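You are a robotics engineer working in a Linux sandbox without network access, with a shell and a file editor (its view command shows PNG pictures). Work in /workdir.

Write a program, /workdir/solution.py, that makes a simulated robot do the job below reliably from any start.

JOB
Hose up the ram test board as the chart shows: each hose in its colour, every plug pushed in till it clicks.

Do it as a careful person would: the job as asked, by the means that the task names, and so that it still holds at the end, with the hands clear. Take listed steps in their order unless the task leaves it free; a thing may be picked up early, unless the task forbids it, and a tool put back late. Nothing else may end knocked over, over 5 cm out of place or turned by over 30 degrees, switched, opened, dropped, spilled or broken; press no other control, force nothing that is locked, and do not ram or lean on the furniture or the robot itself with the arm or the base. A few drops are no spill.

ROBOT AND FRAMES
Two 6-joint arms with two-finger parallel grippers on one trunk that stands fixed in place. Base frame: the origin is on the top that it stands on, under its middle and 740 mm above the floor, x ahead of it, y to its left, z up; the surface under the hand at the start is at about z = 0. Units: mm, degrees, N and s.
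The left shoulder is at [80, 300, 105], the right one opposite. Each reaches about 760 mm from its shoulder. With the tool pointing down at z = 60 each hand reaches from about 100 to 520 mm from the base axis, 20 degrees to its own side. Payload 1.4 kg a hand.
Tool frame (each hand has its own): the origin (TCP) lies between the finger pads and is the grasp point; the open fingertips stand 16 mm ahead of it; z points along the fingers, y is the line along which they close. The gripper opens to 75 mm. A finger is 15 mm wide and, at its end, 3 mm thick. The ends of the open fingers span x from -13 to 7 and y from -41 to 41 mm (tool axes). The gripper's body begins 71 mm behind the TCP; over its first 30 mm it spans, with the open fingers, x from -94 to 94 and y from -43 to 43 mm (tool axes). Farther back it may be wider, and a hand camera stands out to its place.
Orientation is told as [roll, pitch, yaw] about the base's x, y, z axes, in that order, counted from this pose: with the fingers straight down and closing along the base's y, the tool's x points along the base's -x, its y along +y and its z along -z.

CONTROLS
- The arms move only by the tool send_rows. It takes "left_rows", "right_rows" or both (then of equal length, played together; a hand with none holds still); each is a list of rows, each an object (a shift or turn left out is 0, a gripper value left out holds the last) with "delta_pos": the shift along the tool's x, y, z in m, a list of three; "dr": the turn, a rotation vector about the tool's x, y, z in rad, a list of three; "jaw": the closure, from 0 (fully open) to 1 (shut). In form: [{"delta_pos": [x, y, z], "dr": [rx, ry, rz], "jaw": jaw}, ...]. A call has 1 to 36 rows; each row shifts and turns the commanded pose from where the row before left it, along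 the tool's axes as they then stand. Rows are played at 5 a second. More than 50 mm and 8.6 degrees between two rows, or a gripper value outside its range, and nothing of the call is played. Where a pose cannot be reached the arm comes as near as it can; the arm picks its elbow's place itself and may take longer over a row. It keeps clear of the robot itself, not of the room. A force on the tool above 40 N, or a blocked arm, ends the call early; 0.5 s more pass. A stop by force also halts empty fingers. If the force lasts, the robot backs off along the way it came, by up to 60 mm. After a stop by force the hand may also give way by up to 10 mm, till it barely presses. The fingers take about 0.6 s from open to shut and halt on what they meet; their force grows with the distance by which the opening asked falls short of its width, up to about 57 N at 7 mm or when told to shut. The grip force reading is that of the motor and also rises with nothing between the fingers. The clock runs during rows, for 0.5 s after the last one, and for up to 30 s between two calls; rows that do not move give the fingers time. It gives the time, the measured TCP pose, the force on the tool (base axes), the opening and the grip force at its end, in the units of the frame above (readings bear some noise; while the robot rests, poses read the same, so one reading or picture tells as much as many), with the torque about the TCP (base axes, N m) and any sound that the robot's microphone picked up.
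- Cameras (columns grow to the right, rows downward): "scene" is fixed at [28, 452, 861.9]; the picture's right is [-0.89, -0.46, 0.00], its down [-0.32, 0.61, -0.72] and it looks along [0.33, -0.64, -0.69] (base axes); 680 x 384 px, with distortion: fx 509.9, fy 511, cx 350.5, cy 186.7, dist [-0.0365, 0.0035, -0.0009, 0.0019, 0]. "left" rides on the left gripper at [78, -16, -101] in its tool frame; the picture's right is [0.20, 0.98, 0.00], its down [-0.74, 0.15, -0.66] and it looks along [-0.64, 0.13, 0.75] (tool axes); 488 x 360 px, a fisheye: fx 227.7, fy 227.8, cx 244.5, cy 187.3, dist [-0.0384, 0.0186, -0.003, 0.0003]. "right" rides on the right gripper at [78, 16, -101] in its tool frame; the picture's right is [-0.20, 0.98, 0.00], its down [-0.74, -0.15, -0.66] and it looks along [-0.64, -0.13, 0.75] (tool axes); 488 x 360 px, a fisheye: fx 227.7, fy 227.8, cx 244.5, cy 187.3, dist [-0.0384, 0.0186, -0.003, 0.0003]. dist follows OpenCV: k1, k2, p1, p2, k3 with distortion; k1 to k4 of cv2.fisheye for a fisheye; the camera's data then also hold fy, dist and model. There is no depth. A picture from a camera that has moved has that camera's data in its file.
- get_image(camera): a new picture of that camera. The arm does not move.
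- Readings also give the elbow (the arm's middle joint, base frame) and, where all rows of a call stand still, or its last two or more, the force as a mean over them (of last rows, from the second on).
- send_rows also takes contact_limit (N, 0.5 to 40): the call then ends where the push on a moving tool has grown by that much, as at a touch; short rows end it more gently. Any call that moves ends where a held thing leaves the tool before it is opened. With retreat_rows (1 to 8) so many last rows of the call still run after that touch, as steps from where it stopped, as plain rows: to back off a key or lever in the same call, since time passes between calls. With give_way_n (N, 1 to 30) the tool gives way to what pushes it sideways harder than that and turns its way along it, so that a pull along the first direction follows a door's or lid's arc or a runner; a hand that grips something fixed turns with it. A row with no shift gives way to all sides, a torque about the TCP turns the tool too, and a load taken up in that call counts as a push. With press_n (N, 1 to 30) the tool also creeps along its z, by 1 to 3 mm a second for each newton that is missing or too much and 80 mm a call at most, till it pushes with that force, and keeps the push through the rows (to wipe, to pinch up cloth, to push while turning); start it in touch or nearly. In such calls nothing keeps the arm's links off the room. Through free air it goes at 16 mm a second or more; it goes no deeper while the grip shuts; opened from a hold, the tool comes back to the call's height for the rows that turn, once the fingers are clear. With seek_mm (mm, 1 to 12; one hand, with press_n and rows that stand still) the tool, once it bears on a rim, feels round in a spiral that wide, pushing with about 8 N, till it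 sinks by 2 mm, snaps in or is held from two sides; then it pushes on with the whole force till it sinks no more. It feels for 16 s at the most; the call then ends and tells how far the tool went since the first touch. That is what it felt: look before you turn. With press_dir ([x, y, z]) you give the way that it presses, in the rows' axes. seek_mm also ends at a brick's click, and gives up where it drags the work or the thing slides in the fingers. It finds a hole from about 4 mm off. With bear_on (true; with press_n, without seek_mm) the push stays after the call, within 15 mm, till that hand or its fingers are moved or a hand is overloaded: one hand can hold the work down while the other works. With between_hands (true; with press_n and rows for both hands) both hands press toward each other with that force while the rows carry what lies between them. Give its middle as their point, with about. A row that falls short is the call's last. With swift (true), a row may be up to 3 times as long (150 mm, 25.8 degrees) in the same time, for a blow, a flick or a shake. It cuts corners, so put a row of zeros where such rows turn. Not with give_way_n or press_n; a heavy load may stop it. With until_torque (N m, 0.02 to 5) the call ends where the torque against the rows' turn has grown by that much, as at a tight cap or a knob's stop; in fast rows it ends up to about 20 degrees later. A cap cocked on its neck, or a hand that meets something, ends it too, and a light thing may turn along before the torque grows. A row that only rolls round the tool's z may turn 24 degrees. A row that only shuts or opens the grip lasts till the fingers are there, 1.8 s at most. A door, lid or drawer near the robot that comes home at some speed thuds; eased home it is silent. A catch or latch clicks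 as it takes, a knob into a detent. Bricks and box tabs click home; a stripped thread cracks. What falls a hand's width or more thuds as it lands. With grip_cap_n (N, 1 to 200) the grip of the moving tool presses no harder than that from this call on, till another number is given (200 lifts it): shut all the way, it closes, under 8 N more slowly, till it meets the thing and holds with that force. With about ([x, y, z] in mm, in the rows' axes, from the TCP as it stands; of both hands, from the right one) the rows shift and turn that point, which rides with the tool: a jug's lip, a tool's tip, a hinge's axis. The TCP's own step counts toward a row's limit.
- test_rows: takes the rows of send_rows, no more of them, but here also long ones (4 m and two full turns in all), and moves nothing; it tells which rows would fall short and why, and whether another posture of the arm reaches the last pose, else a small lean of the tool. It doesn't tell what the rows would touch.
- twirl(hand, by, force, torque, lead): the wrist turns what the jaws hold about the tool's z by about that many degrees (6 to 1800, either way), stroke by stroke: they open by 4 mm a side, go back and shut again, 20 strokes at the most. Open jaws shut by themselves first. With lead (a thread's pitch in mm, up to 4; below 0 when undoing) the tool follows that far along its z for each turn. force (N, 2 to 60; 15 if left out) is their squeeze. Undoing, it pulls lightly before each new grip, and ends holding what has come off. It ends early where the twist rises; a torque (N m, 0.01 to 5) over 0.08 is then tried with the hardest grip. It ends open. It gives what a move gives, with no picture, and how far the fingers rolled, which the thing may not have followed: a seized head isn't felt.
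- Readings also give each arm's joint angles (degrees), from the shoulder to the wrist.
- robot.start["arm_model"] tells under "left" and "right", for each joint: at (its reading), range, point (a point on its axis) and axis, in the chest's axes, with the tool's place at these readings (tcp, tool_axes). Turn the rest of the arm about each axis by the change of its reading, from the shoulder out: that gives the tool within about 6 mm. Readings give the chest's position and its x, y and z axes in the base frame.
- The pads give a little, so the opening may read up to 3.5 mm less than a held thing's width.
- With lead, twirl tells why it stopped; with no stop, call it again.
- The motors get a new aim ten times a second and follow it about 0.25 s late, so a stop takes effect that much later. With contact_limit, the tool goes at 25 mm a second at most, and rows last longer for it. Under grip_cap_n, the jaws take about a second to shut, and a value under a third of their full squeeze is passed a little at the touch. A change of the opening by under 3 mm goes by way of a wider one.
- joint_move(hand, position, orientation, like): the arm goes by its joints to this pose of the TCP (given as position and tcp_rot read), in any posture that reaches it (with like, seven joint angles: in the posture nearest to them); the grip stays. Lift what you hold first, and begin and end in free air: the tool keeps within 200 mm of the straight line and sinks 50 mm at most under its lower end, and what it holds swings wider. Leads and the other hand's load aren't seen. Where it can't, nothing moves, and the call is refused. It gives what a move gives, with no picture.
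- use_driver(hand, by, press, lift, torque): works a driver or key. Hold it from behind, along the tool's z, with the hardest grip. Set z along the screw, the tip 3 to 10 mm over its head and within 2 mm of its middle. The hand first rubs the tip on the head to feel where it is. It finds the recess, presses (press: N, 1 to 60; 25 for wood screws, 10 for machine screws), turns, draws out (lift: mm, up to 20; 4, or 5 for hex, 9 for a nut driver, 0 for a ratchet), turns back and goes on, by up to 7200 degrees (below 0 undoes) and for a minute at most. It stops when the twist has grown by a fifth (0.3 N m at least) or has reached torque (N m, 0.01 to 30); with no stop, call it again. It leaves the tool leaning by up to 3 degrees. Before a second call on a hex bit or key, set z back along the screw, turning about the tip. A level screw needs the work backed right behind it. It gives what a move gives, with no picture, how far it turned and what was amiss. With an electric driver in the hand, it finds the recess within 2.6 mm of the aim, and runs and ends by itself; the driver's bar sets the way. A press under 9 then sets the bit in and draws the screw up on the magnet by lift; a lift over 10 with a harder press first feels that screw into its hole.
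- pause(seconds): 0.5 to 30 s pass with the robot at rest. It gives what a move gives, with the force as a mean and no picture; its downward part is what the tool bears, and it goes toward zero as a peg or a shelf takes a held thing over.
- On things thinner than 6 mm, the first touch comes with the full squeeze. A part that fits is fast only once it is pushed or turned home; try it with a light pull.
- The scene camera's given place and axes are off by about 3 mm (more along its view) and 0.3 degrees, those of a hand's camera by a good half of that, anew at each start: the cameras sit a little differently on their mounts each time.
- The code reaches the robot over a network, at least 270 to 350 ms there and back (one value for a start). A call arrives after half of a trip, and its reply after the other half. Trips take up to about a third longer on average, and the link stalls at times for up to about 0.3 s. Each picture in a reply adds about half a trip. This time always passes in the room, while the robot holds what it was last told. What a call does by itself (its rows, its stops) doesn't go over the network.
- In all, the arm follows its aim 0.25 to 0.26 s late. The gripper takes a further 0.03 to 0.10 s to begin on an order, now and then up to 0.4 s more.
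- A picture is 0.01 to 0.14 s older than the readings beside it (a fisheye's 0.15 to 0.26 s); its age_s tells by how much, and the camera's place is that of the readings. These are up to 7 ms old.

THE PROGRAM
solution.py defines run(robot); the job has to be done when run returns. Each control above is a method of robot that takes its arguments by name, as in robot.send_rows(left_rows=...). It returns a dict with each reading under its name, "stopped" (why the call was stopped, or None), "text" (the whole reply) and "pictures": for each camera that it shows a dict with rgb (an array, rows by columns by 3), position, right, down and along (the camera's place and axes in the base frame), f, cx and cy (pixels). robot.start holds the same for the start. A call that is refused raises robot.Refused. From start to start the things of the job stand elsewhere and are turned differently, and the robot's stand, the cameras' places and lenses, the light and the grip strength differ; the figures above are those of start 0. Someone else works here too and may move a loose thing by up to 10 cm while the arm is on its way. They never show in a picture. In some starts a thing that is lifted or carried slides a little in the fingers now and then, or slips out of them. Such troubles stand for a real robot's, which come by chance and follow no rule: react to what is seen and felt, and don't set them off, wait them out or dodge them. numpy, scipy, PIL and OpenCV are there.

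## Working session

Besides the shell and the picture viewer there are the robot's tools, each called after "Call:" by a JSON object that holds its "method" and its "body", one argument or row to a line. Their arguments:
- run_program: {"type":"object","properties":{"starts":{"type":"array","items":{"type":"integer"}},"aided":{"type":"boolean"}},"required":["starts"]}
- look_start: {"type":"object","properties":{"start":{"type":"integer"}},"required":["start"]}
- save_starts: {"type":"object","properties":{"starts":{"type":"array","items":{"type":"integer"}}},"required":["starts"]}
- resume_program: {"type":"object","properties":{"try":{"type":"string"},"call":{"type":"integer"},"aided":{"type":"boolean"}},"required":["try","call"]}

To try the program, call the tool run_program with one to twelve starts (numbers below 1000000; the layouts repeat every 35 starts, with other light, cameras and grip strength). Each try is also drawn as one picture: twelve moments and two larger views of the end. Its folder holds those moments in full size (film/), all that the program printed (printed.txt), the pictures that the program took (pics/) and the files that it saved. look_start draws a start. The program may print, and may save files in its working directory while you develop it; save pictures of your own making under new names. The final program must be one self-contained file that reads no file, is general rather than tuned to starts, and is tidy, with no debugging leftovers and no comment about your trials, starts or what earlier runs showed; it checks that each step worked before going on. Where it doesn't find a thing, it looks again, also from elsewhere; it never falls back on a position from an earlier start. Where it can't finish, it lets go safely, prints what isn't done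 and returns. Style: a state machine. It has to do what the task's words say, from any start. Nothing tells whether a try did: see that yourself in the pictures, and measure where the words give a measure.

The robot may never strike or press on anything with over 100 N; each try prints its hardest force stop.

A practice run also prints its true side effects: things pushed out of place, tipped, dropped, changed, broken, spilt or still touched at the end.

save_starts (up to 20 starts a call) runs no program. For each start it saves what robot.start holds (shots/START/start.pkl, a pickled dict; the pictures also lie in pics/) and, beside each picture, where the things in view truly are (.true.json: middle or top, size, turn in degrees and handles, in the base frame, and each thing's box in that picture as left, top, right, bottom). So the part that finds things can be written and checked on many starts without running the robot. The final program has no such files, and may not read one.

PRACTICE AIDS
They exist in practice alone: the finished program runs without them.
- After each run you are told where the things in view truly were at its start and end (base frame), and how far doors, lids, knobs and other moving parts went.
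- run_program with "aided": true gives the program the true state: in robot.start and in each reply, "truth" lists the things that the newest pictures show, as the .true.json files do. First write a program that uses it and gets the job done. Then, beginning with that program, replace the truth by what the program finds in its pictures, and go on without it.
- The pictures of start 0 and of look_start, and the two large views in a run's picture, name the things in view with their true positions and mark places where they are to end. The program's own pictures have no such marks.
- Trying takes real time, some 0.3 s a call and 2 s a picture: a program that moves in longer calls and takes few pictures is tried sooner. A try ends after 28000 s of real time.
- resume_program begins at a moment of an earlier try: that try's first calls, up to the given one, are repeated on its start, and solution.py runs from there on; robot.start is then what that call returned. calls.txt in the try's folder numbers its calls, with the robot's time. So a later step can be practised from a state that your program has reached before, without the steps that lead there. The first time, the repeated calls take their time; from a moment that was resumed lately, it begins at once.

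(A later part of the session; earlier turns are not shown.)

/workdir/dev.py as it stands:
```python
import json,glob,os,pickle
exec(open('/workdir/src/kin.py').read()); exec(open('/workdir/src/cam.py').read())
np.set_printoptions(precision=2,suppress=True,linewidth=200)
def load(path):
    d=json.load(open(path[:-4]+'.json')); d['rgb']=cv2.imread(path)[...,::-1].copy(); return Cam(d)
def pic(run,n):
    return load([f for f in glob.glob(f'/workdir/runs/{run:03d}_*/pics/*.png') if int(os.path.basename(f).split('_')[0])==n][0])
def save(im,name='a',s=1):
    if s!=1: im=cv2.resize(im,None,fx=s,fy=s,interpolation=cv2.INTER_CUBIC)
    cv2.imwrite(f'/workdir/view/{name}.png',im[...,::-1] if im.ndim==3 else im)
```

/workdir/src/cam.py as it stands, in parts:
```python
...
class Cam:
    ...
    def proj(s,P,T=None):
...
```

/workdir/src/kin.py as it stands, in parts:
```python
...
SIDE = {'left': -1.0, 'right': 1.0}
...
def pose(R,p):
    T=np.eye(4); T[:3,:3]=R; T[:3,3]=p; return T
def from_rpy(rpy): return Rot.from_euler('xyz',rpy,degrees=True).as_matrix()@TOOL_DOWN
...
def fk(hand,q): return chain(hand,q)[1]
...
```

View /workdir/view/a.png

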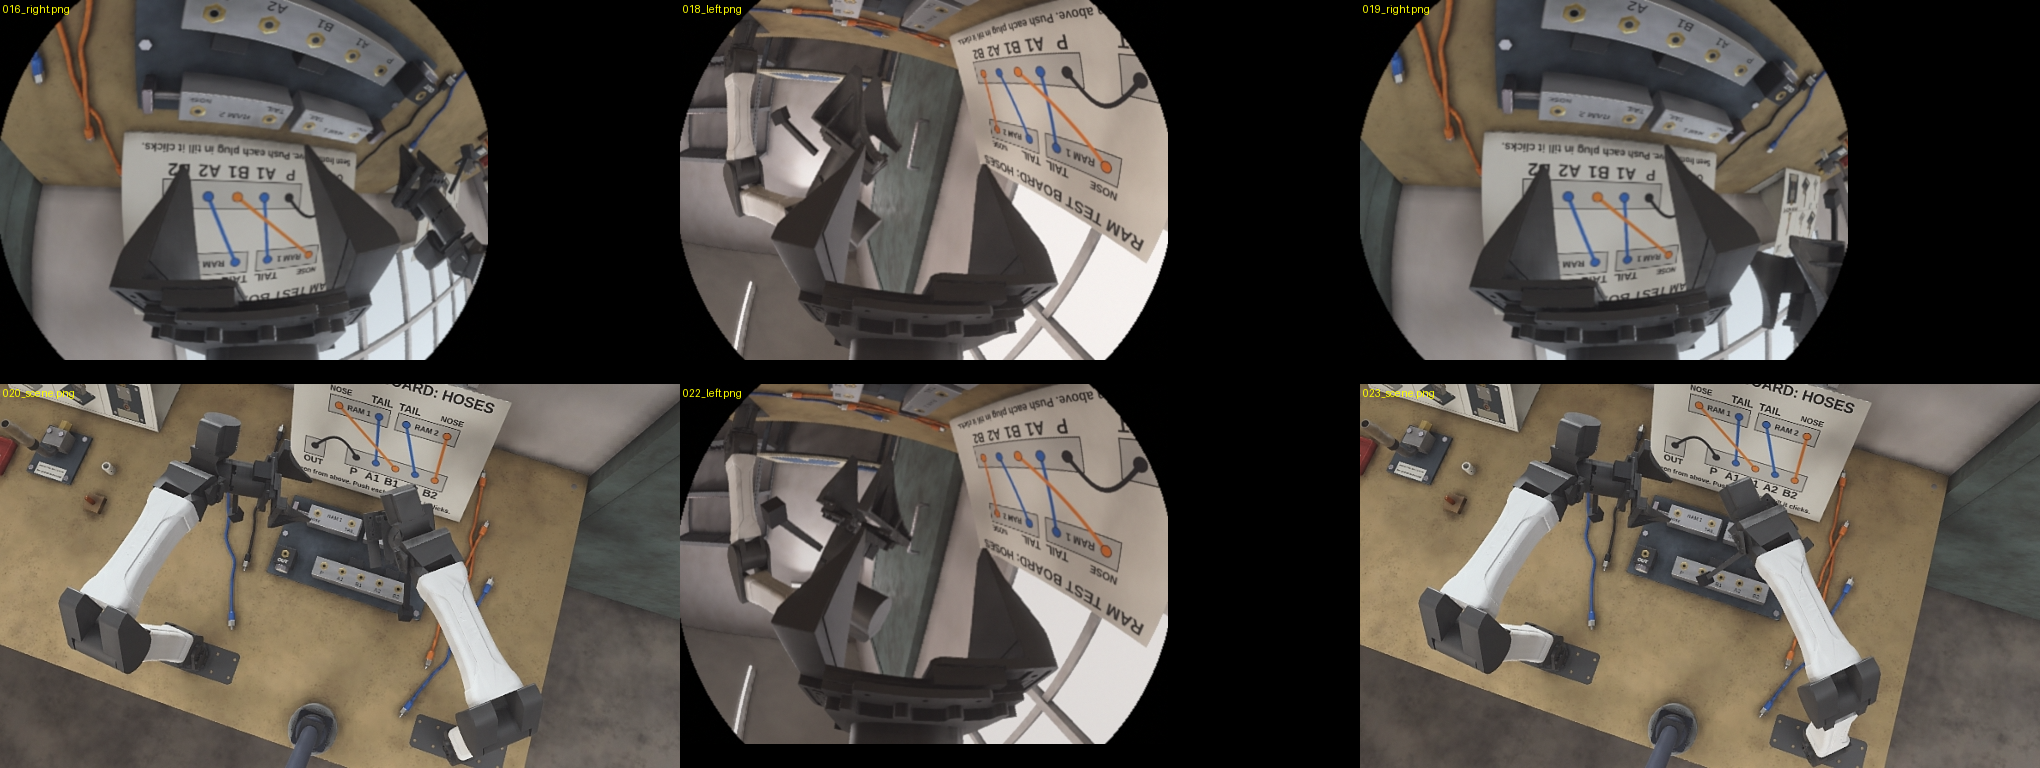

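```bash
cd /workdir; cat > t6.py <<'E'
from dev import *
def tool_from_cam(c,h):
    s=SIDE[h]
    R=np.array([[-0.2*s,.98,0],[-.74,-.15*s,-.66],[-.64,-.13*s,.75]]).T; u,_,vt=np.linalg.svd(R)
    return c.T@np.linalg.inv(pose(u@vt,[78,16*s,-101]))
def draw(c,T,s=4,half=90):
    im=cv2.resize(c.rgb,None,fx=s,fy=s,interpolation=cv2.INTER_CUBIC); im=(255*(im/255.)**.6).astype(np.uint8)
    def L(a,b,col):
        P=np.linspace(a,b,12)@T[:3,:3].T+T[:3,3]; uv=((c.proj(P)+.5)*s).astype(np.int32); cv2.polylines(im,[uv],False,col,1)
    B=[(-94,-43,-71),(94,-43,-71),(94,43,-71),(-94,43,-71)]
    for a,b in zip(B,B[1:]+B[:1]): L(a,b,(255,0,0))
    L((0,0,0),(0,0,-166),(0,255,0)); L((0,-41,16),(0,41,16),(0,255,255)); L((0,0,-101),(78,0,-101),(255,255,0))
    u,v=((c.proj(T[:3,3]-T[:3,2]*60)+.5)*s).astype(int); h=half*s
    return np.pad(im,((h,h),(h,h),(0,0)))[v:v+2*h,u:u+2*h]
a=draw(pic(4,20),tool_from_cam(pic(4,18),'left'))
b=draw(pic(4,18),tool_from_cam(pic(4,19),'right'))
c=draw(load('runs/005_start3/pics/021_right.png'),tool_from_cam(load('runs/005_start3/pics/020_left.png'),'left'))
save(np.hstack([a,b,c]))
E
python3 t6.py
```

```text
(no output)
```

View /workdir/view/a.png

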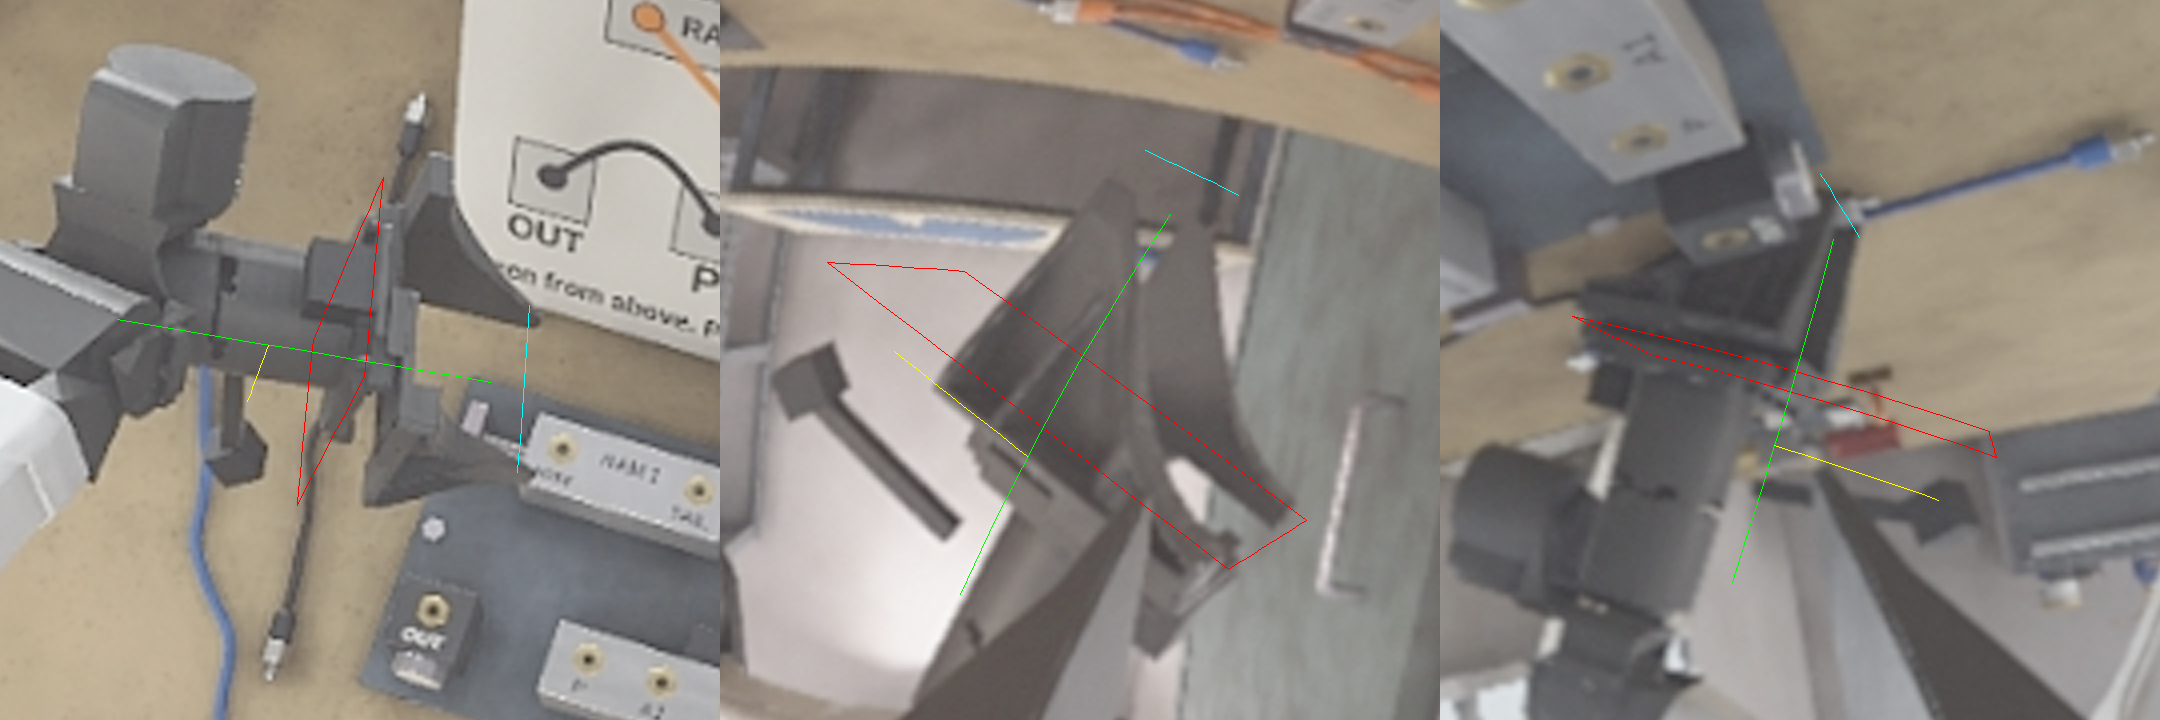

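```bash
cd /workdir; cat > t7.py <<'E'
from dev import *
for h in SIDE:
    X=[];Y=[]
    for f in glob.glob('shots/*/start.pkl'):
        d=pickle.load(open(f,'rb')); c=Cam(d['pictures'][h])
        X.append(np.linalg.inv(pose(from_rpy(d[h+'_tcp_rot']),d[h+'_position']))@c.T)
        Y.append(np.linalg.inv(fk(h,np.delete(d[h+'_joint angles'],2)))@c.T)
    for Z in (np.array(X),np.array(Y)):
        r=Rot.from_matrix(Z[:,:3,:3]); print(h,Z[:,:3,3].mean(0),Z[:,:3,3].std(0),r.as_rotvec(degrees=True).std(0)); 
        with np.printoptions(precision=4): print(r.mean().as_matrix().T)
print({k:v for k,v in d['pictures']['left'].items() if k!='rgb'})
print(d['arm_model']['right'])
E
python3 t7.py
```

```text
left [  77.65  -16.09 -100.6 ] [0.19 0.2  0.19] [0.06 0.05 0.07]
[[ 0.2031  0.9792 -0.    ]
 [-0.7387  0.1532 -0.6564]
 [-0.6428  0.1333  0.7544]]
left [  77.6   -16.09 -100.58] [0.2  0.23 0.16] [0.06 0.08 0.07]
[[ 0.2028  0.9792 -0.    ]
 [-0.7387  0.1529 -0.6564]
 [-0.6428  0.1331  0.7544]]
right [  77.52   16.2  -100.62] [0.75 0.85 0.15] [0.06 0.06 0.06]
[[-0.2029  0.9792  0.0002]
 [-0.7386 -0.1529 -0.6566]
 [-0.6429 -0.1334  0.7543]]
right [  77.5    16.2  -100.68] [0.71 0.87 0.21] [0.07 0.06 0.07]
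[[-0.2029  0.9792  0.0002]
 [-0.7386 -0.1529 -0.6565]
 [-0.6429 -0.1333  0.7543]]
{'position': array([321.7, 279.7, 222.2]), 'right': array([-0.2 ,  0.98, -0.  ]), 'down': array([0.75, 0.16, 0.65]), 'along': array([ 0.63,  0.13, -0.76]), 'f': 227.7, 'cx': 244.5, 'cy': 187.3, 'fy': 227.8, 'dist': array([-0.04,  0.02, -0.  ,  0.  ]), 'model': 'fisheye', 'age_s': 0.159}
{'at': [0.47, 4.82, 0.0, 99.59, 76.57, 89.7, 0.57], 'range': [[-148.0, 173.0], [-88.0, 118.0], [0.0, 0.0], [2.0, 175.0], [-88.0, 88.0], [2.0, 178.0], [-118.0, 118.0]], 'point': [[60.0, -300.0, -40.9], [80.0, -299.8, 0.0], [80.0, -299.8, 0.0], [102.2, -299.6, 263.1], [354.4, -297.6, 260.3], [392.6, -297.3, 185.6], [352.5, -297.4, 151.0]], 'axis': [[0.0, 0.0, 1.0], [-0.0081, 1.0, 0.0], [0.0, 0.0, 0.0], [-0.0081, 1.0, 0.0], [-0.0081, 1.0, 0.0], [-0.9998, -0.0081, 0.0171], [-0.0171, 0.005, -0.9998]], 'slides': [False, False, False, False, False, False, False], 'tcp': [306.3, -296.7, 20.8], 'tool_axes': [[-0.9999, 0.0018, 0.0171], [0.0018, 1.0, 0.005], [-0.0171, 0.005, -0.9998]]}
```

```bash
cd /workdir; cat > t7.py <<'E'
from dev import *
h='right'
for i in range(35):
    if i==22: continue
    d=pickle.load(open(f'shots/{i}/start.pkl','rb')); c=Cam(d['pictures'][h])
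    X=np.linalg.inv(pose(from_rpy(d[h+'_tcp_rot']),d[h+'_position']))@c.T
    if np.abs(X[:3,3]-[77.6,16.1,-100.6]).max()>.6: print(i,X[:3,3],d[h+'_position'],d['right_force'],d['chest position'])
E
python3 t7.py
```

```text
0 [  77.62   16.89 -100.62] [187.9, -627.7, 118.6] [-0.1, -0.9, -0.3] [0.2, 0.2, 105.0]
1 [  77.98   14.88 -100.4 ] [396.6, -296.7, 120.8] [1.0, 0.0, -0.5] [-0.0, -0.0, 104.9]
2 [  78.55   17.27 -100.46] [398.8, -295.8, 126.7] [1.3, 0.2, 0.0] [0.1, -0.0, 104.9]
3 [  77.28   17.26 -100.83] [396.7, -296.1, 120.5] [0.3, 0.2, 0.2] [0.0, -0.1, 105.0]
4 [  76.97   15.26 -100.75] [201.0, -524.1, 123.2] [0.2, 0.3, 0.2] [-0.1, -0.0, 105.1]
5 [  78.19   17.27 -100.67] [397.7, -296.0, 120.4] [-1.0, 0.5, 0.2] [0.1, 0.0, 104.9]
6 [  77.01   15.36 -100.57] [188.2, -628.3, 118.9] [-0.2, -0.2, 0.1] [0.2, -0.0, 105.0]
7 [  76.55   15.91 -100.43] [385.9, -220.9, 125.7] [-0.3, -0.2, 0.3] [0.0, 0.1, 105.1]
8 [  76.8    16.52 -100.71] [187.6, -628.3, 118.7] [-0.1, -1.2, 1.2] [-0.1, 0.1, 105.1]
9 [  77.6    14.82 -100.48] [397.5, -296.8, 126.1] [0.6, 0.1, 0.2] [-0.1, -0.0, 105.0]
10 [  77.39   15.27 -100.66] [395.1, -295.9, 123.3] [0.5, 0.3, -0.2] [-0.0, 0.0, 105.1]
11 [  78.7    16.01 -100.48] [398.5, -296.8, 127.6] [0.9, -1.1, 0.7] [0.1, 0.1, 105.0]
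12 [  77.97   17.59 -100.7 ] [398.8, -296.0, 120.4] [-0.2, 1.0, -0.4] [0.1, -0.2, 105.2]
13 [  76.5    15.77 -100.82] [397.3, -296.3, 120.2] [-0.5, -0.1, 0.5] [-0.1, -0.1, 104.8]
14 [  77.02   15.32 -100.68] [397.4, -296.1, 120.5] [-0.4, 0.3, -0.3] [0.1, 0.2, 105.1]
15 [  78.85   16.09 -100.52] [397.3, -296.3, 120.8] [0.5, 0.2, 0.2] [-0.0, 0.0, 104.8]
16 [  78.18   15.1  -100.58] [191.4, -628.0, 118.7] [-0.8, -0.2, -0.1] [-0.1, 0.1, 104.8]
18 [  77.98   17.29 -100.48] [188.7, -628.3, 118.9] [0.5, 0.3, 0.0] [-0.0, 0.0, 104.9]
19 [  76.69   17.07 -100.41] [397.6, -295.9, 120.5] [1.7, 0.5, -0.7] [0.1, -0.2, 105.0]
20 [  76.64   16.17 -100.78] [397.5, -296.1, 126.5] [0.8, -0.2, 0.6] [-0.1, 0.2, 105.0]
21 [  78.56   16.74 -100.94] [398.0, -296.3, 120.4] [-0.4, 1.0, -0.8] [-0.1, 0.1, 104.9]
23 [  78.09   16.91 -100.64] [398.5, -295.3, 120.2] [0.3, -0.6, -0.3] [0.1, 0.1, 104.9]
24 [  76.73   16.09 -100.51] [200.3, -522.7, 120.5] [0.2, 0.3, 0.2] [0.0, -0.1, 105.0]
25 [  77.72   17.17 -100.31] [162.2, -541.2, 125.3] [-0.2, 0.6, -0.9] [0.1, 0.1, 105.0]
26 [  76.24   15.37 -100.63] [159.7, -541.6, 125.7] [0.4, -0.1, -0.5] [0.0, -0.0, 105.2]
27 [  78.72   15.59 -100.4 ] [396.6, -296.0, 122.0] [-0.8, 0.5, 0.0] [-0.1, -0.0, 105.1]
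28 [  78.83   15.4  -100.67] [305.9, -296.0, 125.6] [-0.3, -0.4, 0.0] [0.0, -0.2, 105.0]
29 [  76.61   16.3  -100.67] [397.5, -296.0, 122.1] [-0.1, 0.2, 0.0] [0.2, -0.1, 105.0]
30 [  77.54   17.03 -100.79] [188.6, -628.1, 118.6] [0.3, 0.3, -1.0] [0.0, -0.0, 105.0]
31 [  76.9    17.2  -100.59] [175.0, -535.0, 120.3] [0.9, -0.2, -0.1] [-0.1, 0.1, 105.0]
32 [  76.93   15.99 -100.84] [202.0, -523.1, 120.0] [-0.7, 0.6, 0.1] [-0.0, -0.1, 105.0]
33 [  77.69   17.25 -100.85] [188.0, -628.4, 118.4] [0.0, -0.6, -0.3] [-0.1, 0.1, 104.9]
34 [  77.5    14.9  -100.79] [306.1, -296.7, 125.6] [-0.9, -0.9, -0.3] [0.3, -0.1, 105.1]
```

```bash
mkdir -p /workdir/lib /workdir/exp; cd /workdir/lib; cat > 10_geometry.py <<'E'
import cv2
import numpy as np
from scipy.optimize import least_squares
from scipy.spatial.transform import Rotation as Rot

# ---------------------------------------------------------------- geometry (mm, degrees)

UP = np.array([0.0, 0.0, 1.0])
TOOL_DOWN = np.diag([-1.0, 1.0, -1.0])


def rx(deg):
    c, s = np.cos(np.radians(deg)), np.sin(np.radians(deg))
    return np.array([[1, 0, 0], [0, c, -s], [0, s, c]])


def ry(deg):
    c, s = np.cos(np.radians(deg)), np.sin(np.radians(deg))
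    return np.array([[c, 0, s], [0, 1, 0], [-s, 0, c]])


def rz(deg):
    c, s = np.cos(np.radians(deg)), np.sin(np.radians(deg))
    return np.array([[c, -s, 0], [s, c, 0], [0, 0, 1]])


def turn(rotvec):
    return cv2.Rodrigues(np.radians(np.asarray(rotvec, float)))[0]


def rotvec(R):
    return Rot.from_matrix(R).as_rotvec(degrees=True)


def pose(R, p):
    T = np.eye(4)
    T[:3, :3], T[:3, 3] = R, p
    return T


def inv(T):
    return pose(T[:3, :3].T, -T[:3, :3].T @ T[:3, 3])


def apply(T, points):
    return np.asarray(points, float) @ T[:3, :3].T + T[:3, 3]


def shifted(T, by):
    return pose(T[:3, :3], T[:3, 3] + by)


def nudged(T, step):
    """T turned (first three numbers) and shifted (last three) along its own axes."""
    return T @ pose(turn(step[:3]), step[3:6])


def between(A, B, t):
    return pose(A[:3, :3] @ turn(t * rotvec(A[:3, :3].T @ B[:3, :3])), A[:3, 3] + t * (B[:3, 3] - A[:3, 3]))


def gap(A, B):
    """Distance and angle between two poses."""
    cos = (np.trace(A[:3, :3].T @ B[:3, :3]) - 1) / 2
    return norm(A[:3, 3] - B[:3, 3]), np.degrees(np.arccos(np.clip(cos, -1, 1)))


def norm(v):
    return np.linalg.norm(v, axis=-1)


def unit(v):
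    v = np.asarray(v, float)
    return v / np.maximum(norm(v), 1e-9)[..., None]


def heading(v):
    return np.degrees(np.arctan2(v[1], v[0]))


def wrap(deg):
    return (deg + 180) % 360 - 180


def facing(yaw, lean, roll=0.0):
    """Tool axes with the fingers leaning forward from straight down, toward the heading yaw."""
    return rz(yaw) @ ry(-lean) @ rx(roll) @ TOOL_DOWN


def jacobian(f, x, steps):
    y = f(x)
    return y, np.array([(f(x + h * e) - y) / h for h, e in zip(steps, np.eye(len(x)))]).T


# ---------------------------------------------------------------- arm kinematics

SIDE = {'left': -1.0, 'right': 1.0}
LOW = np.array([-148.0, -88.0, 2.0, -88.0, 2.0, -118.0])
HIGH = np.array([173.0, 118.0, 175.0, 88.0, 178.0, 118.0])
UPPER_ARM, FOREARM, WRIST_LINK = 264.0, np.array([245.0, 0.0, 60.0]), 74.0
FLANGE = np.array([[0.0, 0.0, 1.0], [0.0, 1.0, 0.0], [-1.0, 0.0, 0.0]])
WRIST_TO_TCP = np.array([44.0, 0.0, 166.3])


def foot(hand):
    return np.array([60.0, -300.0 * SIDE[hand], 105.0])


def chain(hand, q):
    """Shoulder, elbow and the two wrist joints, their axes, and the tool's pose."""
    s = SIDE[hand]
    R = rz(s * q[0])
    across = R[:, 1]
    shoulder = foot(hand) + 20 * R[:, 0]
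    R = R @ ry(q[1])
    elbow = shoulder + UPPER_ARM * R[:, 2]
    R = R @ ry(q[2] - 90)
    bend = elbow + R @ FOREARM
    R = R @ ry(q[3])
    wrist, swing = bend + WRIST_LINK * R[:, 0], -s * R[:, 2]
    R = R @ rz(-s * (q[4] - 90)) @ rx(s * q[5]) @ FLANGE
    return np.array([shoulder, elbow, bend, wrist]), np.array([across] * 3 + [swing]), pose(R, wrist + R @ WRIST_TO_TCP)


def forward(hand, q):
    return chain(hand, q)[2]


def inverse(hand, T):
    """Joint angles for a tool pose, or None where it is out of reach."""
    s, R = SIDE[hand], T[:3, :3]
    wrist = T[:3, 3] - R @ WRIST_TO_TCP - foot(hand)
    base = heading(wrist)
    M = rz(-base) @ R @ FLANGE.T
    swing, dip, roll = np.arcsin(np.clip(M[1, 0], -1, 1)), np.arctan2(-M[2, 0], M[0, 0]), np.arctan2(-M[1, 2], M[1, 1])
    r, z = np.hypot(wrist[0], wrist[1]) - 20 - WRIST_LINK * np.cos(dip), wrist[2] + WRIST_LINK * np.sin(dip)
    a, b, d = UPPER_ARM, np.hypot(FOREARM[0], FOREARM[2]), np.hypot(r, z)
    if not abs(a - b) + 1 < d < a + b - 2:
        return None
    lift = np.arctan2(r, z) - np.arccos((a * a + d * d - b * b) / (2 * a * d))
    elbow = np.pi - np.arccos((a * a + b * b - d * d) / (2 * a * b)) + np.arctan2(FOREARM[2], FOREARM[0])
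    return np.r_[s * base, np.degrees([lift, elbow, dip - lift - elbow + np.pi / 2, np.pi / 2 - s * swing, s * roll])]


def joint_room(q):
    return -999.0 if q is None else float(min((q - LOW).min(), (HIGH - q).min()))


def gravity_torques(hand, q):
    """Rough load (N m) on the four joints that gravity bends."""
    joints, axes, T = chain(hand, q)
    masses = np.array([1.4, 1.0, 0.45, 0.4, 0.7])
    centres = np.array([joints[:2].mean(0), joints[1:3].mean(0), joints[3],
                        joints[3] + 10 * T[:3, 2], joints[3] + T[:3, :3] @ [5, 0, 75]])
    levers = np.array([masses[j:] @ (centres[j:] - joints[j]) for j in range(4)])
    return 9.81e-3 * (levers[:, 0] * axes[:, 1] - levers[:, 1] * axes[:, 0])


# ---------------------------------------------------------------- cameras

class Picture:
    """A picture with its lens model; T is the camera's pose (right, down, along)."""

    def __init__(self, data):
        self.rgb = data['rgb']
        self.f, self.centre = np.array([data['f'], data['fy']]), np.array([data['cx'], data['cy']])
        self.k, self.fisheye = np.array(data['dist'], float), data['model'] == 'fisheye'
        u, _, vt = np.linalg.svd(np.array([data['right'], data['down'], data['along']], float).T)
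        self.T = pose(u @ vt, data['position'])

    def project(self, points, T=None):
        T = self.T if T is None else T
        d, k = (np.asarray(points, float) - T[:3, 3]) @ T[:3, :3], self.k
        x, y, z = d[..., 0], d[..., 1], d[..., 2]
        if self.fisheye:
            r = np.maximum(np.hypot(x, y), 1e-9)
            angle = np.arctan2(r, z)
            a2 = angle * angle
            g = angle * (1 + a2 * (k[0] + a2 * (k[1] + a2 * (k[2] + a2 * k[3])))) / r
            u, v = x * g, y * g
        else:
            z = np.maximum(z, 1e-3)
            a, b = x / z, y / z
            r2 = a * a + b * b
            g = 1 + r2 * (k[0] + r2 * (k[1] + r2 * k[4]))
            u = a * g + 2 * k[2] * a * b + k[3] * (r2 + 2 * a * a)
            v = b * g + k[2] * (r2 + 2 * b * b) + 2 * k[3] * a * b
        return np.stack([u, v], -1) * self.f + self.centre

    def rays(self, pixels):
        m, k = (np.asarray(pixels, float) - self.centre) / self.f, self.k
        if self.fisheye:
            r = np.maximum(norm(m), 1e-9)
            angle = r
            for _ in range(8):
                a2 = angle * angle
                angle = r / (1 + a2 * (k[0] + a2 * (k[1] + a2 * (k[2] + a2 * k[3]))))
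            d = np.concatenate([m * (np.sin(angle) / r)[..., None], np.cos(angle)[..., None]], -1)
        else:
            m = cv2.undistortPoints(m.reshape(-1, 1, 2), np.eye(3), k).reshape(m.shape)
            d = unit(np.concatenate([m, np.ones(m.shape[:-1] + (1,))], -1))
        return d @ self.T[:3, :3].T

    def on_level(self, pixels, z):
        """Where the rays through these pixels meet the level z."""
        d, eye = self.rays(pixels), self.T[:3, 3]
        return eye + d * ((z - eye[2]) / np.minimum(d[..., 2], -1e-3))[..., None]

    def sample(self, points, image=None, T=None):
        """The picture's values (or those of an image of its size) at a grid of points in the room."""
        uv = self.project(points, T).astype(np.float32)
        image = self.rgb.astype(np.float32) if image is None else image
        return cv2.remap(image, uv[..., 0], uv[..., 1], cv2.INTER_LINEAR)


def level_grid(centre, half_x, half_y, step):
    x, y = np.meshgrid(np.arange(-half_x, half_x + 1e-6, step), np.arange(-half_y, half_y + 1e-6, step), indexing='ij')
    return np.stack([x, y, np.zeros_like(x)], -1) + centre

E
cat > 20_survey.py <<'E'

# ---------------------------------------------------------------- the board, and the arms' true poses

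PORT_HEIGHT = 43.0
PORTS = {'NOSE1': (55, 107), 'TAIL1': (55, 27), 'TAIL2': (55, -27), 'NOSE2': (55, -107), 'OUT': (-55, 145),
         'P': (-55, 55), 'A1': (-55, 13), 'B1': (-55, -29), 'A2': (-55, -71), 'B2': (-55, -113)}
PORT_POINTS = np.array([[x, y, PORT_HEIGHT] for x, y in PORTS.values()])


def ring_kernel(inner, outer, step):
    n = int(14 / step)
    r = np.hypot(*np.mgrid[-n:n + 1, -n:n + 1]) * step
    k = np.clip((r - inner) / step + 0.5, 0, 1) * np.clip((outer - r) / step + 0.5, 0, 1)
    return (k / k.sum()).astype(np.float32)


def find_rings(picture, T, grid):
    """Centres of the brass rings of free ports on a level grid, as seen from the camera pose T."""
    step = norm(grid[0, 1] - grid[0, 0])
    im = picture.sample(grid, T=T)
    yellow = ((im[..., 0] + im[..., 1]) / 2 - im[..., 2]) / (cv2.blur(im.mean(2), (int(25 / step),) * 2) + 25)

    def mean(image, inner, outer):
        return cv2.filter2D(image, -1, ring_kernel(inner, outer, step))

    ring, hole = mean(yellow, 4.2, 7.8), mean(yellow, -1, 3)
    score = ring - 0.25 * hole - 0.75 * mean(yellow, 10, 13)
    clutter = np.sqrt(np.maximum(mean(yellow ** 2, 10.5, 13) - mean(yellow, 10.5, 13) ** 2, 0))
    peaks = (score == cv2.dilate(score, np.ones((11, 11)))) & (score - clutter > 0.04) & (ring - hole > 0.01)
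    i, j = np.array(np.nonzero(peaks[1:-1, 1:-1])) + 1
    centres = grid[i, j]
    for before, after, axis in ((score[i - 1, j], score[i + 1, j], grid[1, 0] - grid[0, 0]),
                                (score[i, j - 1], score[i, j + 1], grid[0, 1] - grid[0, 0])):
        centres = centres + np.outer((before - after) / np.minimum(before - 2 * score[i, j] + after, -1e-9) / 2, axis)
    return centres


def match_rings(rings, ports, reach):
    """For each port the ring that it is in the best near-rigid fit (or -1), and the fit's score."""
    seen, model = rings[:, 0] + 1j * rings[:, 1], ports[:, 0] + 1j * ports[:, 1]
    pairs = np.argwhere(np.abs(seen[:, None] - model) < reach)
    best, match = 0.0, np.full(len(ports), -1)
    for n, (i, j) in enumerate(pairs):
        for k, l in pairs[:n]:
            scale = (seen[i] - seen[k]) / (model[j] - model[l]) if j != l else 0
            if abs(scale - 1) < 0.2:
                d = np.abs(((model - model[j]) * scale + seen[i])[:, None] - seen)
                score = np.exp(-(d.min(1) / 7) ** 2).sum() - 0.3 * abs(seen[i] - model[j]) / reach
                if score > best:
                    best, match = score, np.where(d.min(1) < 9, d.argmin(1), -1)
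    return match, best


class Survey:
    """Kalman estimate of the board's place and of each arm's joint offsets, sag and camera mount."""

    BOARD, SAG = slice(0, 3), slice(3, 7)
    JOINTS = {'left': slice(7, 13), 'right': slice(19, 25)}
    MOUNT = {'left': slice(13, 19), 'right': slice(25, 31)}
    WOBBLE = np.array([0.2] * 3 + [0.7] * 3)

    def __init__(self, mounts):
        self.mounts = mounts
        self.x = np.r_[0, 0, 0, 0.1, 0.15, 0.3, 0.8, np.zeros(24)]
        self.x[self.JOINTS['left']] = self.x[self.JOINTS['right']] = [0, -0.5, -0.5, 0, 0, 0]
        self.P = np.diag(np.r_[15, 15, 2, 0.03, 0.05, 0.15, 0.3, np.tile([1.5] * 6 + [0.2] * 3 + [1.5] * 3, 2)] ** 2)

    def board(self, x=None):
        bx, by, yaw = (self.x if x is None else x)[self.BOARD]
        return pose(rz(yaw), [bx, by, 0])

    def port(self, name):
        return apply(self.board(), [*PORTS[name], PORT_HEIGHT])

    def error(self, hand, q, x=None):
        """By how much the true joint angles exceed their readings q."""
        x = self.x if x is None else x
        return x[self.JOINTS[hand]] + np.r_[0, x[self.SAG] * gravity_torques(hand, q), 0]

    def mount(self, hand, x=None):
        return nudged(self.mounts[hand], (self.x if x is None else x)[self.MOUNT[hand]])

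    def camera(self, hand, q, x=None):
        return forward(hand, q + self.error(hand, q, x)) @ self.mount(hand, x)

    def learn(self, hand, q, picture, free, reach):
        """Finds the free ports in a hand's picture, learns from them and sets the picture's true pose."""
        picture.T = self.camera(hand, q)
        ports = apply(self.board(), PORT_POINTS[free])
        grid = apply(self.board(), level_grid(UP * PORT_HEIGHT, 70 + reach, 160 + reach, 1.0))
        rings = find_rings(picture, picture.T, grid)
        match, score = match_rings(rings, ports, reach)
        if score < (3.5 if reach > 15 else 1.5):
            return 0
        x = np.r_[self.x, np.zeros(6)]
        P = np.diag(np.r_[np.zeros(len(self.x)), self.WOBBLE ** 2])
        P[:-6, :-6] = self.P
        prior, T = x.copy(), picture.T
        for final in (False, False, True):
            points, pixels = PORT_POINTS[free][match >= 0], picture.project(rings[match[match >= 0]], T).ravel()

            def predict(v):
                return picture.project(apply(self.board(v), points), nudged(self.camera(hand, q, v), v[-6:])).ravel()

            y, H = jacobian(predict, x, np.full(len(x), 0.01))
            noise = np.eye(len(y)) * (0.35 if final else 0.8) ** 2
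            gain = P @ H.T @ np.linalg.inv(H @ P @ H.T + noise)
            x = prior + gain @ (pixels - y - H @ (prior - x))
            T = nudged(self.camera(hand, q, x), x[-6:])
            if not final:
                grid = apply(self.board(x), level_grid(UP * PORT_HEIGHT, 75, 165, 1.0))
                rings = find_rings(picture, T, grid)
                if len(rings) < 2:
                    return 0
                d = norm(apply(self.board(x), PORT_POINTS[free])[:, None] - rings)
                match = np.where(d.min(1) < 2.5, d.argmin(1), -1)
                if (match >= 0).sum() < 2:
                    return 0
        if np.sqrt(np.mean((predict(x) - pixels) ** 2)) > 1.0 or np.abs(x[-6:] / self.WOBBLE).max() > 4:
            return 0
        self.x, self.P, picture.T = x[:-6], (P - gain @ H @ P)[:-6, :-6], T
        self.wobble = x[-6:]
        return len(points)

E
cat > 30_arm.py <<'E'

# ---------------------------------------------------------------- moving an arm

OPENING = 75.0
SHAKE = np.outer([1, -1, 0.7, -0.7, 0.45, -0.45, 0.2, 0], [0.7, 0.8, 0.8, 1.0, 1.0, 1.2])


class OutOfReach(Exception):
    pass


class Arm:
    """One arm, addressed in true poses: the survey's joint errors are taken off each command."""

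    def __init__(self, rig, hand):
        self.rig, self.hand = rig, hand
        self.aim = self.joints()

    def reading(self, name):
        return self.rig.state[f'{self.hand}_{name}']

    def joints(self):
        return np.delete(self.reading('joint angles'), 2)

    def pose_at(self, q):
        return forward(self.hand, q + self.rig.survey.error(self.hand, q))

    def tool(self):
        return self.pose_at(self.joints())

    def goal(self):
        return self.pose_at(self.aim)

    def joints_for(self, T):
        q = inverse(self.hand, T)
        if q is not None:
            q = q - self.rig.survey.error(self.hand, q)
        if joint_room(q) < 0.5:
            raise OutOfReach
        return q

    def line(self, poses, step=25.0, swing=5.0):
        """Joint angles, row by row, along straight lines through the poses; the move starts and ends gently."""
        poses = [self.goal()] + list(poses)
        ends = np.cumsum([0] + [max(np.divide(gap(a, b), (step, swing)).max(), 1e-3) for a, b in zip(poses, poses[1:])])
        count = int(np.ceil(ends[-1] * 1.25 + 0.5))
        t = np.arange(1, count + 1) / count
        path = []
        for s in ends[-1] * (t + t * t * (3 - 2 * t)) / 2:
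            i = min(np.searchsorted(ends, s), len(ends) - 1)
            path.append(self.joints_for(between(poses[i - 1], poses[i], (s - ends[i - 1]) / (ends[i] - ends[i - 1]))))
        return path

    def rows(self, path):
        """Rows that lead the commanded pose through these joint angles, each with the angles that it ends at."""
        rows, q = [], self.aim
        for target in path:
            start, A = q, forward(self.hand, q)
            count = int(max(*np.divide(gap(A, forward(self.hand, target)), (44, 7.5)), np.abs(target - q).max() / 12)) + 1
            for i in range(1, count + 1):
                q = start + (target - start) * i / count
                B = forward(self.hand, q)
                D, A = inv(A) @ B, B
                rows.append(({'delta_pos': (D[:3, 3] / 1000).tolist(), 'dr': np.radians(rotvec(D[:3, :3])).tolist()}, q))
        return rows

    def play(self, path, opening=None, **options):
        """Plays a path of joint angles; tells whether it ran to its end."""
        rows = self.rows(path)
        if opening is not None:
            rows[0][0]['jaw'] = float(1 - opening / OPENING)
        for i in range(0, len(rows), 36):
            part = rows[i:i + 36]
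            self.rig.state = self.rig.robot.send_rows(**{f'{self.hand}_rows': [row for row, _ in part]}, **options)
            self.aim = part[-1][1]
            if self.rig.state['stopped']:
                self.aim = self.joints()
                return False
        return True

    def move(self, *poses, step=25.0, swing=5.0, shake=0.0, **options):
        """Straight moves; a dying shake at the end works the joints through their friction."""
        path = self.line(poses, step, swing)
        return self.play(path + (list(path[-1] + shake * SHAKE) if shake else []), **options)

    def jaws(self, opening, rows=3, **options):
        self.play([self.aim] * rows, opening, **options)
        return self.reading('opening')

    def jump(self, T):
        """A move by the joints, which also tells us the commanded pose afresh."""
        q = self.joints_for(T)
        T = forward(self.hand, q)
        angles = Rot.from_matrix(T[:3, :3] @ TOOL_DOWN).as_euler('xyz', degrees=True)
        self.rig.state = self.rig.robot.joint_move(hand=self.hand, position=T[:3, 3].tolist(),
                                                   orientation=angles.tolist(), like=np.insert(q, 2, 0).tolist())
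        self.aim = q


class Rig:
    """The robot's two arms and three cameras."""

    def __init__(self, robot):
        self.robot, self.state = robot, robot.start
        self.arms = {hand: Arm(self, hand) for hand in SIDE}
        self.survey = Survey({hand: inv(forward(hand, arm.joints())) @ Picture(robot.start['pictures'][hand]).T
                              for hand, arm in self.arms.items()})
        self.free = np.ones(len(PORTS), bool)

    def look(self, camera, reach=12):
        """A new picture, with the best estimate of its true pose."""
        picture = Picture(self.robot.get_image(camera=camera)['pictures'][camera])
        if camera in SIDE:
            q = inverse(camera, picture.T @ inv(self.survey.mounts[camera]))
            q = self.arms[camera].joints() if q is None else q
            picture.q = q
            picture.ports = self.survey.learn(camera, q, picture, self.free, reach)
            picture.tool = picture.T @ inv(self.survey.mount(camera))
        return picture

E
cat > ../exp/00_dev.py <<'E'

import os, time, pickle, re
np.set_printoptions(precision=1, suppress=True, linewidth=200)
START = int(re.findall(r'start(\d+)', os.getcwd())[-1]) if 'start' in os.getcwd() else 0
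LOGF = open('log.txt', 'a')
def log(*a):
    print(*a, file=LOGF, flush=True)
class Spy:
    def __init__(s, robot):
        s.robot = robot; s.start = robot.start; s.Refused = robot.Refused; s.truth = robot.start.get('truth'); s.n = 0; s.keys = set(robot.start)
    def __getattr__(s, name):
        def call(**kw):
            r = getattr(s.robot, name)(**kw); s.n += 1
            if r.get('truth'): s.truth = r['truth']
            new = {k: r[k] for k in r if k not in s.keys and 'joints allow' not in k and k != 'taken' and 'mean force' not in k}
            if new or r.get('stopped'): log('   call', s.n, name, r.get('t'), r.get('stopped'), new)
            s.last = r
            return r
        return call
def plugs(robot, colour):
    return sorted([t for t in robot.truth if t['name'] == colour + ' hose plug'], key=lambda t: t['centre'][0])
def brief(ps): return [(t['centre'], t['yaw'], t['tilt']) for t in ps]
def rough_board(pic):
    res=2; xs=np.arange(560,50,-res); ys=np.arange(300,-500,-res); X,Y=np.meshgrid(xs,ys,indexing='ij')
    im=pic.sample(np.stack([X,Y,np.full_like(X,43)],-1))
    tm=np.zeros((80,150),np.float32)
    def rect(x0,x1,y0,y1,v): tm[int((80-x1)/res):int((80-x0)/res),int((150-y1)/res):int((150-y0)/res)]=v
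    rect(29,71,7,126,1);rect(29,71,-126,-7,1);rect(-81,-39,-134,76,1)
    s=cv2.matchTemplate(np.clip(im[...,2]-np.abs(im[...,0]-im[...,2]),0,150),tm,cv2.TM_CCOEFF_NORMED); r,c=np.unravel_index(s.argmax(),s.shape)
    return np.array([560-r*res-80,300-c*res-150.])
def view_pose(hand, aim, yaw, lean, dist, roll=0):
    R = facing(yaw, lean, roll); look = R @ [-0.45, 0, 0.89]
    return pose(R, aim - look * dist - R @ [78, 0, -101])
def calibrate(rig, hand, specs):
    arm = rig.arms[hand]; B = rig.survey.board()[:3, 3] + UP * 43
    az = heading(B - foot(hand))
    for k, (dy, yaw, lean, dist) in enumerate(specs):
        T = view_pose(hand, B + [-15, dy, 0], az + yaw * SIDE[hand], lean, dist)
        try: arm.jump(T)
        except (OutOfReach, rig.robot.Refused): log('unreach', k); continue
        p = rig.look(hand, 50 if k < 2 else 14)
        log('cal', hand, k, p.ports, rig.survey.x[:3], rig.survey.x[rig.survey.JOINTS[hand]], getattr(rig.survey, 'wobble', None))
E
cat > ../exp/e1.py <<'E'

def run(robot):
    robot = Spy(robot); rig = Rig(robot); L, R = rig.arms['left'], rig.arms['right']; S = rig.survey
    R.jump(pose(facing(0, 30), [300, -380, 170])); L.jump(pose(facing(0, 30), [300, 330, 170]))
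    S.x[:2] = rough_board(rig.look('scene'))
    calibrate(rig, 'left', [(0, 0, 10, 230), (30, -40, 25, 220), (60, 50, 15, 200), (0, 0, 40, 230), (100, 20, -10, 190)])
    def rep(tag): log(tag, rig.state['t'], 'tool', L.tool()[:3, 3], 'dq', L.joints() - L.aim, 'F', L.reading('force'), L.reading('opening'))
    rig.look('scene')
    t = plugs(robot, 'black'); log(brief(t)); c = np.array(t[0]['centre']); yaw = t[0]['yaw'] + 90
    theta = 58
    G = pose(facing(yaw, theta - 90), c + [2, 0, 10])
    L.jump(shifted(G, [0, 0, 90])); L.move(shifted(G, [0, 0, 25]), opening=30, shake=1); rep('pre')
    L.move(G, step=8, shake=0.6); rep('down')
    L.jaws(0); rep('shut')
    p = rig.look('left'); t = plugs(robot, 'black'); log(brief(t)); c = np.array(t[0]['centre'])
    T = L.tool(); y = T[:3, 1]; axis = unit(np.cross(y, UP)); axis *= -np.sign(axis[0])
    H = inv(T) @ pose(np.array([np.cross(y, axis), y, axis]).T, c + axis * 21)
    H[1, 3] = 0
    log('tip in tool', H[:3, 3], H[:3, 2] * 100)
    L.move(shifted(G, [0, 0, 90]))
    v = START // 35
    off = [(0, 0), (2.5, 0), (0, 3.5), (-3, 0), (0, 0), (4, 3)][v % 6]
    tilt = [0, 0, 0, 0, 8, 0][v % 6]
    port = S.port('OUT') + [*off, 0]
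    def at(dz): return pose(facing(0, tilt), port + UP * dz) @ inv(H)
    L.move(at(70), at(40), shake=1); rep('hover40'); p = rig.look('left'); log('ports', p.ports, S.wobble, brief(plugs(robot, 'black')), 'tip', (p.tool @ H)[:3, 3], port)
    L.move(at(6), step=10, shake=.7); rep('hover6'); p = rig.look('left'); log('ports', p.ports, brief(plugs(robot, 'black')), 'tip', (p.tool @ H)[:3, 3])
    down = (L.tool()[:3, :3].T @ -UP).tolist()
    rig.state = robot.send_rows(left_rows=[{}] * 3, press_n=15, press_dir=down, seek_mm=6); rep('seek'); log(rig.state['text'][:700])
    p = rig.look('left'); log(brief(plugs(robot, 'black')), 'tip', (L.tool() @ H)[:3, 3])
    rig.state = robot.send_rows(left_rows=[{}] * 10, press_n=28, press_dir=down); rep('press'); log(rig.state['text'][:200])
    p = rig.look('left'); log(brief(plugs(robot, 'black')), 'tip', (L.tool() @ H)[:3, 3])
    L.aim = L.joints()
    L.move(shifted(L.goal(), UP * 12), step=3, contact_limit=10); rep('pull'); log('tip', (L.tool() @ H)[:3, 3])
    L.jaws(35); rep('open')
    L.move(L.goal() @ pose(np.eye(3), [0, 0, -50])); rig.look('left'); L.move(shifted(L.goal(), [-30, 60, 80])); rig.look('left')
    rig.look('scene'); log(brief(plugs(robot, 'black')))
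E
cd ..; cat > mk.sh <<'E'
#!/bin/bash
cd /workdir; cat lib/*.py exp/00_dev.py exp/$1.py > solution.py; python3 -c "import ast;ast.parse(open('solution.py').read())"
E
chmod +x mk.sh; ./mk.sh e1
cat > dev.py <<'E'
import json,glob,os,pickle,sys
for f in sorted(glob.glob('/workdir/lib/*.py')): exec(compile(open(f).read(),f,'exec'))
np.set_printoptions(precision=2,suppress=True,linewidth=200)
def load(path):
    d=json.load(open(path[:-4]+'.json')); d['rgb']=cv2.imread(path)[...,::-1].copy(); return Picture(d)
def rundir(run,start=None): return glob.glob(f'/workdir/runs/{run:03d}_start{"*" if start is None else start}')[0]
def pic(run,start,n):
    return load([f for f in glob.glob(rundir(run,start)+'/pics/*.png') if int(os.path.basename(f).split('_')[0])==n][0])
def save(im,name='a',s=1):
    im=np.clip(im,0,255).astype(np.uint8)
    if s!=1: im=cv2.resize(im,None,fx=s,fy=s,interpolation=cv2.INTER_CUBIC)
    cv2.imwrite(f'/workdir/view/{name}.png',im[...,::-1] if im.ndim==3 else im)
E
cat > t8.py <<'E'
from dev import *
import time
for st in (31,25):
    L=pickle.load(open(f'runs/006_start{st}/log.pkl','rb')); B=L[0]
    d=pickle.load(open(f'shots/{st}/start.pkl','rb'))
    S=Survey({h:inv(forward(h,np.delete(d[h+'_joint angles'],2)))@Picture(d['pictures'][h]).T for h in SIDE}); S.x[:2]=B[:2]; n={'left':0,'right':0}
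    for e in L[1:]:
        if e['tag']!='img': continue
        h=e['h']; p=Picture(e['r']['pictures'][h]); q=inverse(h,p.T@inv(S.mounts[h])); T0=S.camera(h,q); t=time.time()
        k=S.learn(h,q,p,np.ones(10,bool),50 if n[h]<2 else 14); n[h]+=k>0
        if st==25 or k==0: print(h,k,round(time.time()-t,2),'pred err',p.T[:3,3]-T0[:3,3],S.wobble,S.x[:3])
    print(S.x[3:7],S.x[7:19],S.x[19:])
E
python3 t8.py
```

```text
[0.07 0.14 0.29 0.3 ] [ 0.36 -0.28 -0.46 -0.24  0.99 -0.67 -0.04  0.13  0.12 -0.01  2.07  2.91] [-0.93 -0.76 -0.08  0.22 -1.56 -1.58 -0.31 -0.09 -0.04 -1.6  -1.3  -0.04]
right 9 0.22 pred err [ 8.06  1.16 -0.76] [-0.03  0.   -0.02 -0.02 -0.1   0.03] [ 344.45 -122.46   -0.22]
right 10 0.22 pred err [ 1.07  1.51 -1.23] [-0.02  0.03  0.02 -0.   -0.05  0.01] [ 345.74 -121.42   -0.44]
right 8 0.16 pred err [0.12 0.72 0.4 ] [-0.02  0.08  0.06  0.42  0.11  0.06] [ 346.38 -121.33   -0.26]
right 8 0.16 pred err [-0.51  0.12 -0.25] [-0.04  0.16 -0.    0.2  -0.08 -0.15] [ 346.3  -121.22   -0.28]
right 9 0.19 pred err [-0.13  0.43 -0.42] [ 0.07 -0.06 -0.11  0.14 -0.32 -0.04] [ 346.54 -121.08   -0.16]
right 7 0.21 pred err [-0.55  0.22  0.39] [-0.09  0.07  0.03  0.23  0.27 -0.15] [ 346.47 -120.85   -0.16]
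right 6 0.17 pred err [-0.12 -1.32  0.  ] [-0.01  0.    0.   -0.37  0.1  -0.69] [ 346.34 -120.91   -0.15]
right 9 0.18 pred err [-0.37  0.9   0.14] [-0.06  0.14  0.02  0.62  0.37  0.09] [ 346.55 -121.04   -0.15]
right 9 0.17 pred err [0.51 0.26 0.25] [-0.11  0.17 -0.11 -0.02  0.44  0.33] [ 346.53 -121.05   -0.15]
right 7 0.16 pred err [-0.44 -0.08  0.09] [-0.08  0.07  0.06  0.28  0.03 -0.15] [ 346.53 -120.93   -0.13]
right 5 0.16 pred err [ 0.07  0.03 -0.19] [ 0.01 -0.06 -0.03 -0.01 -0.11  0.14] [ 346.44 -120.98   -0.13]
right 10 0.16 pred err [-0.02  0.11 -0.4 ] [-0.03 -0.15  0.02 -0.   -0.23  0.04] [ 346.61 -120.89   -0.14]
right 7 0.18 pred err [-0.17  0.8   0.25] [-0.    0.04 -0.06  0.33  0.38  0.28] [ 346.65 -120.86   -0.17]
right 5 0.15 pred err [-0.18  0.08 -0.17] [ 0.08  0.05 -0.03  0.05 -0.19 -0.07] [ 346.6  -120.88   -0.16]
right 9 0.21 pred err [ 0.05 -0.55 -0.65] [-0.04 -0.04 -0.18 -0.27 -0.4   0.07] [ 346.61 -121.12   -0.11]
right 6 0.23 pred err [-0.19 -0.4  -0.55] [ 0.07 -0.04 -0.21 -0.26 -0.52  0.03] [ 346.63 -121.18   -0.08]
right 8 0.2 pred err [-0.28  0.04 -0.55] [-0.26 -0.12  0.    0.04 -0.39 -0.  ] [ 346.73 -121.43   -0.04]
right 10 0.24 pred err [-0.22 -0.47  0.49] [-0.12 -0.    0.07 -0.31  0.08 -0.45] [ 346.96 -121.45   -0.03]
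right 9 0.24 pred err [ 0.27 -0.04  0.15] [-0.03  0.11  0.04 -0.05  0.22  0.11] [ 346.99 -121.37   -0.05]
right 9 0.24 pred err [-1.07  0.53 -0.25] [ 0.11  0.09 -0.06  0.08 -0.55 -0.9 ] [ 347.11 -121.39   -0.05]
right 9 0.19 pred err [-0.64 -0.95 -0.85] [ 0.01  0.05 -0.11 -1.08 -0.56  0.31] [ 347.48 -121.5    -0.11]
right 6 0.24 pred err [ 0.02 -0.2   0.34] [-0.03  0.12  0.02 -0.08  0.33 -0.12] [ 347.51 -121.51   -0.11]
left 5 0.25 pred err [ 7.33  1.64 -2.78] [0.02 0.01 0.04 0.01 0.06 0.07] [ 342.87 -114.16    1.36]
left 9 0.21 pred err [ 1.52 -1.95 -0.44] [-0.   -0.02  0.12 -0.01  0.11  0.32] [ 344.43 -116.57    0.85]
left 6 0.21 pred err [-1.06  0.99  2.22] [-0.09  0.02 -0.06  0.04  0.94 -0.38] [ 344.16 -115.86    0.96]
left 8 0.2 pred err [1.21 1.58 0.23] [ 0.09  0.07 -0.01  0.55 -0.26  0.08] [ 343.8  -115.17    1.05]
left 7 0.18 pred err [0.38 0.07 0.11] [-0.02  0.08  0.05  0.2   0.06 -0.07] [ 343.92 -115.37    1.01]
left 8 0.18 pred err [-0.04 -0.19  0.35] [-0.08 -0.01  0.03 -0.13  0.29  0.12] [ 343.86 -115.26    1.03]
left 6 0.2 pred err [ 1.38  0.23 -0.82] [ 0.05 -0.1   0.13 -0.12 -0.7   0.61] [ 343.49 -114.65    1.13]
left 9 0.19 pred err [-0.5  -0.12  0.34] [-0.1   0.03 -0.02 -0.39  0.14 -0.22] [ 343.49 -114.62    1.13]
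left 8 0.15 pred err [ 0.09 -0.83  0.25] [-0.18  0.21 -0.22 -0.24  0.41  0.23] [ 343.66 -114.89    1.07]
left 9 0.2 pred err [ 0.55  0.04 -0.64] [-0.09 -0.01  0.05  0.18 -0.3   0.52] [ 343.65 -114.98    1.06]
left 9 0.19 pred err [ 0.16 -0.29  0.53] [-0.12 -0.04 -0.1  -0.36  0.39 -0.04] [ 343.5  -114.65    1.12]
left 9 0.22 pred err [-0.6   0.02 -0.43] [ 0.05 -0.29  0.01  0.07 -0.38 -0.28] [ 343.42 -114.52    1.14]
left 8 0.23 pred err [0.63 0.82 1.1 ] [-0.07  0.27 -0.04  0.75  0.63 -0.41] [ 343.46 -114.25    1.15]
left 9 0.23 pred err [0.31 0.12 0.17] [-0.06  0.07  0.04  0.22  0.23  0.03] [ 343.46 -114.22    1.15]
[0.06 0.14 0.2  0.61] [-0.42  0.07 -1.06  0.36  2.56 -1.66 -0.07 -0.09  0.03 -1.4  -0.95  1.36] [ 1.6  -0.58 -0.75 -2.92  0.77 -1.39 -0.38 -0.01 -0.04  0.17  1.44 -0.07]
```

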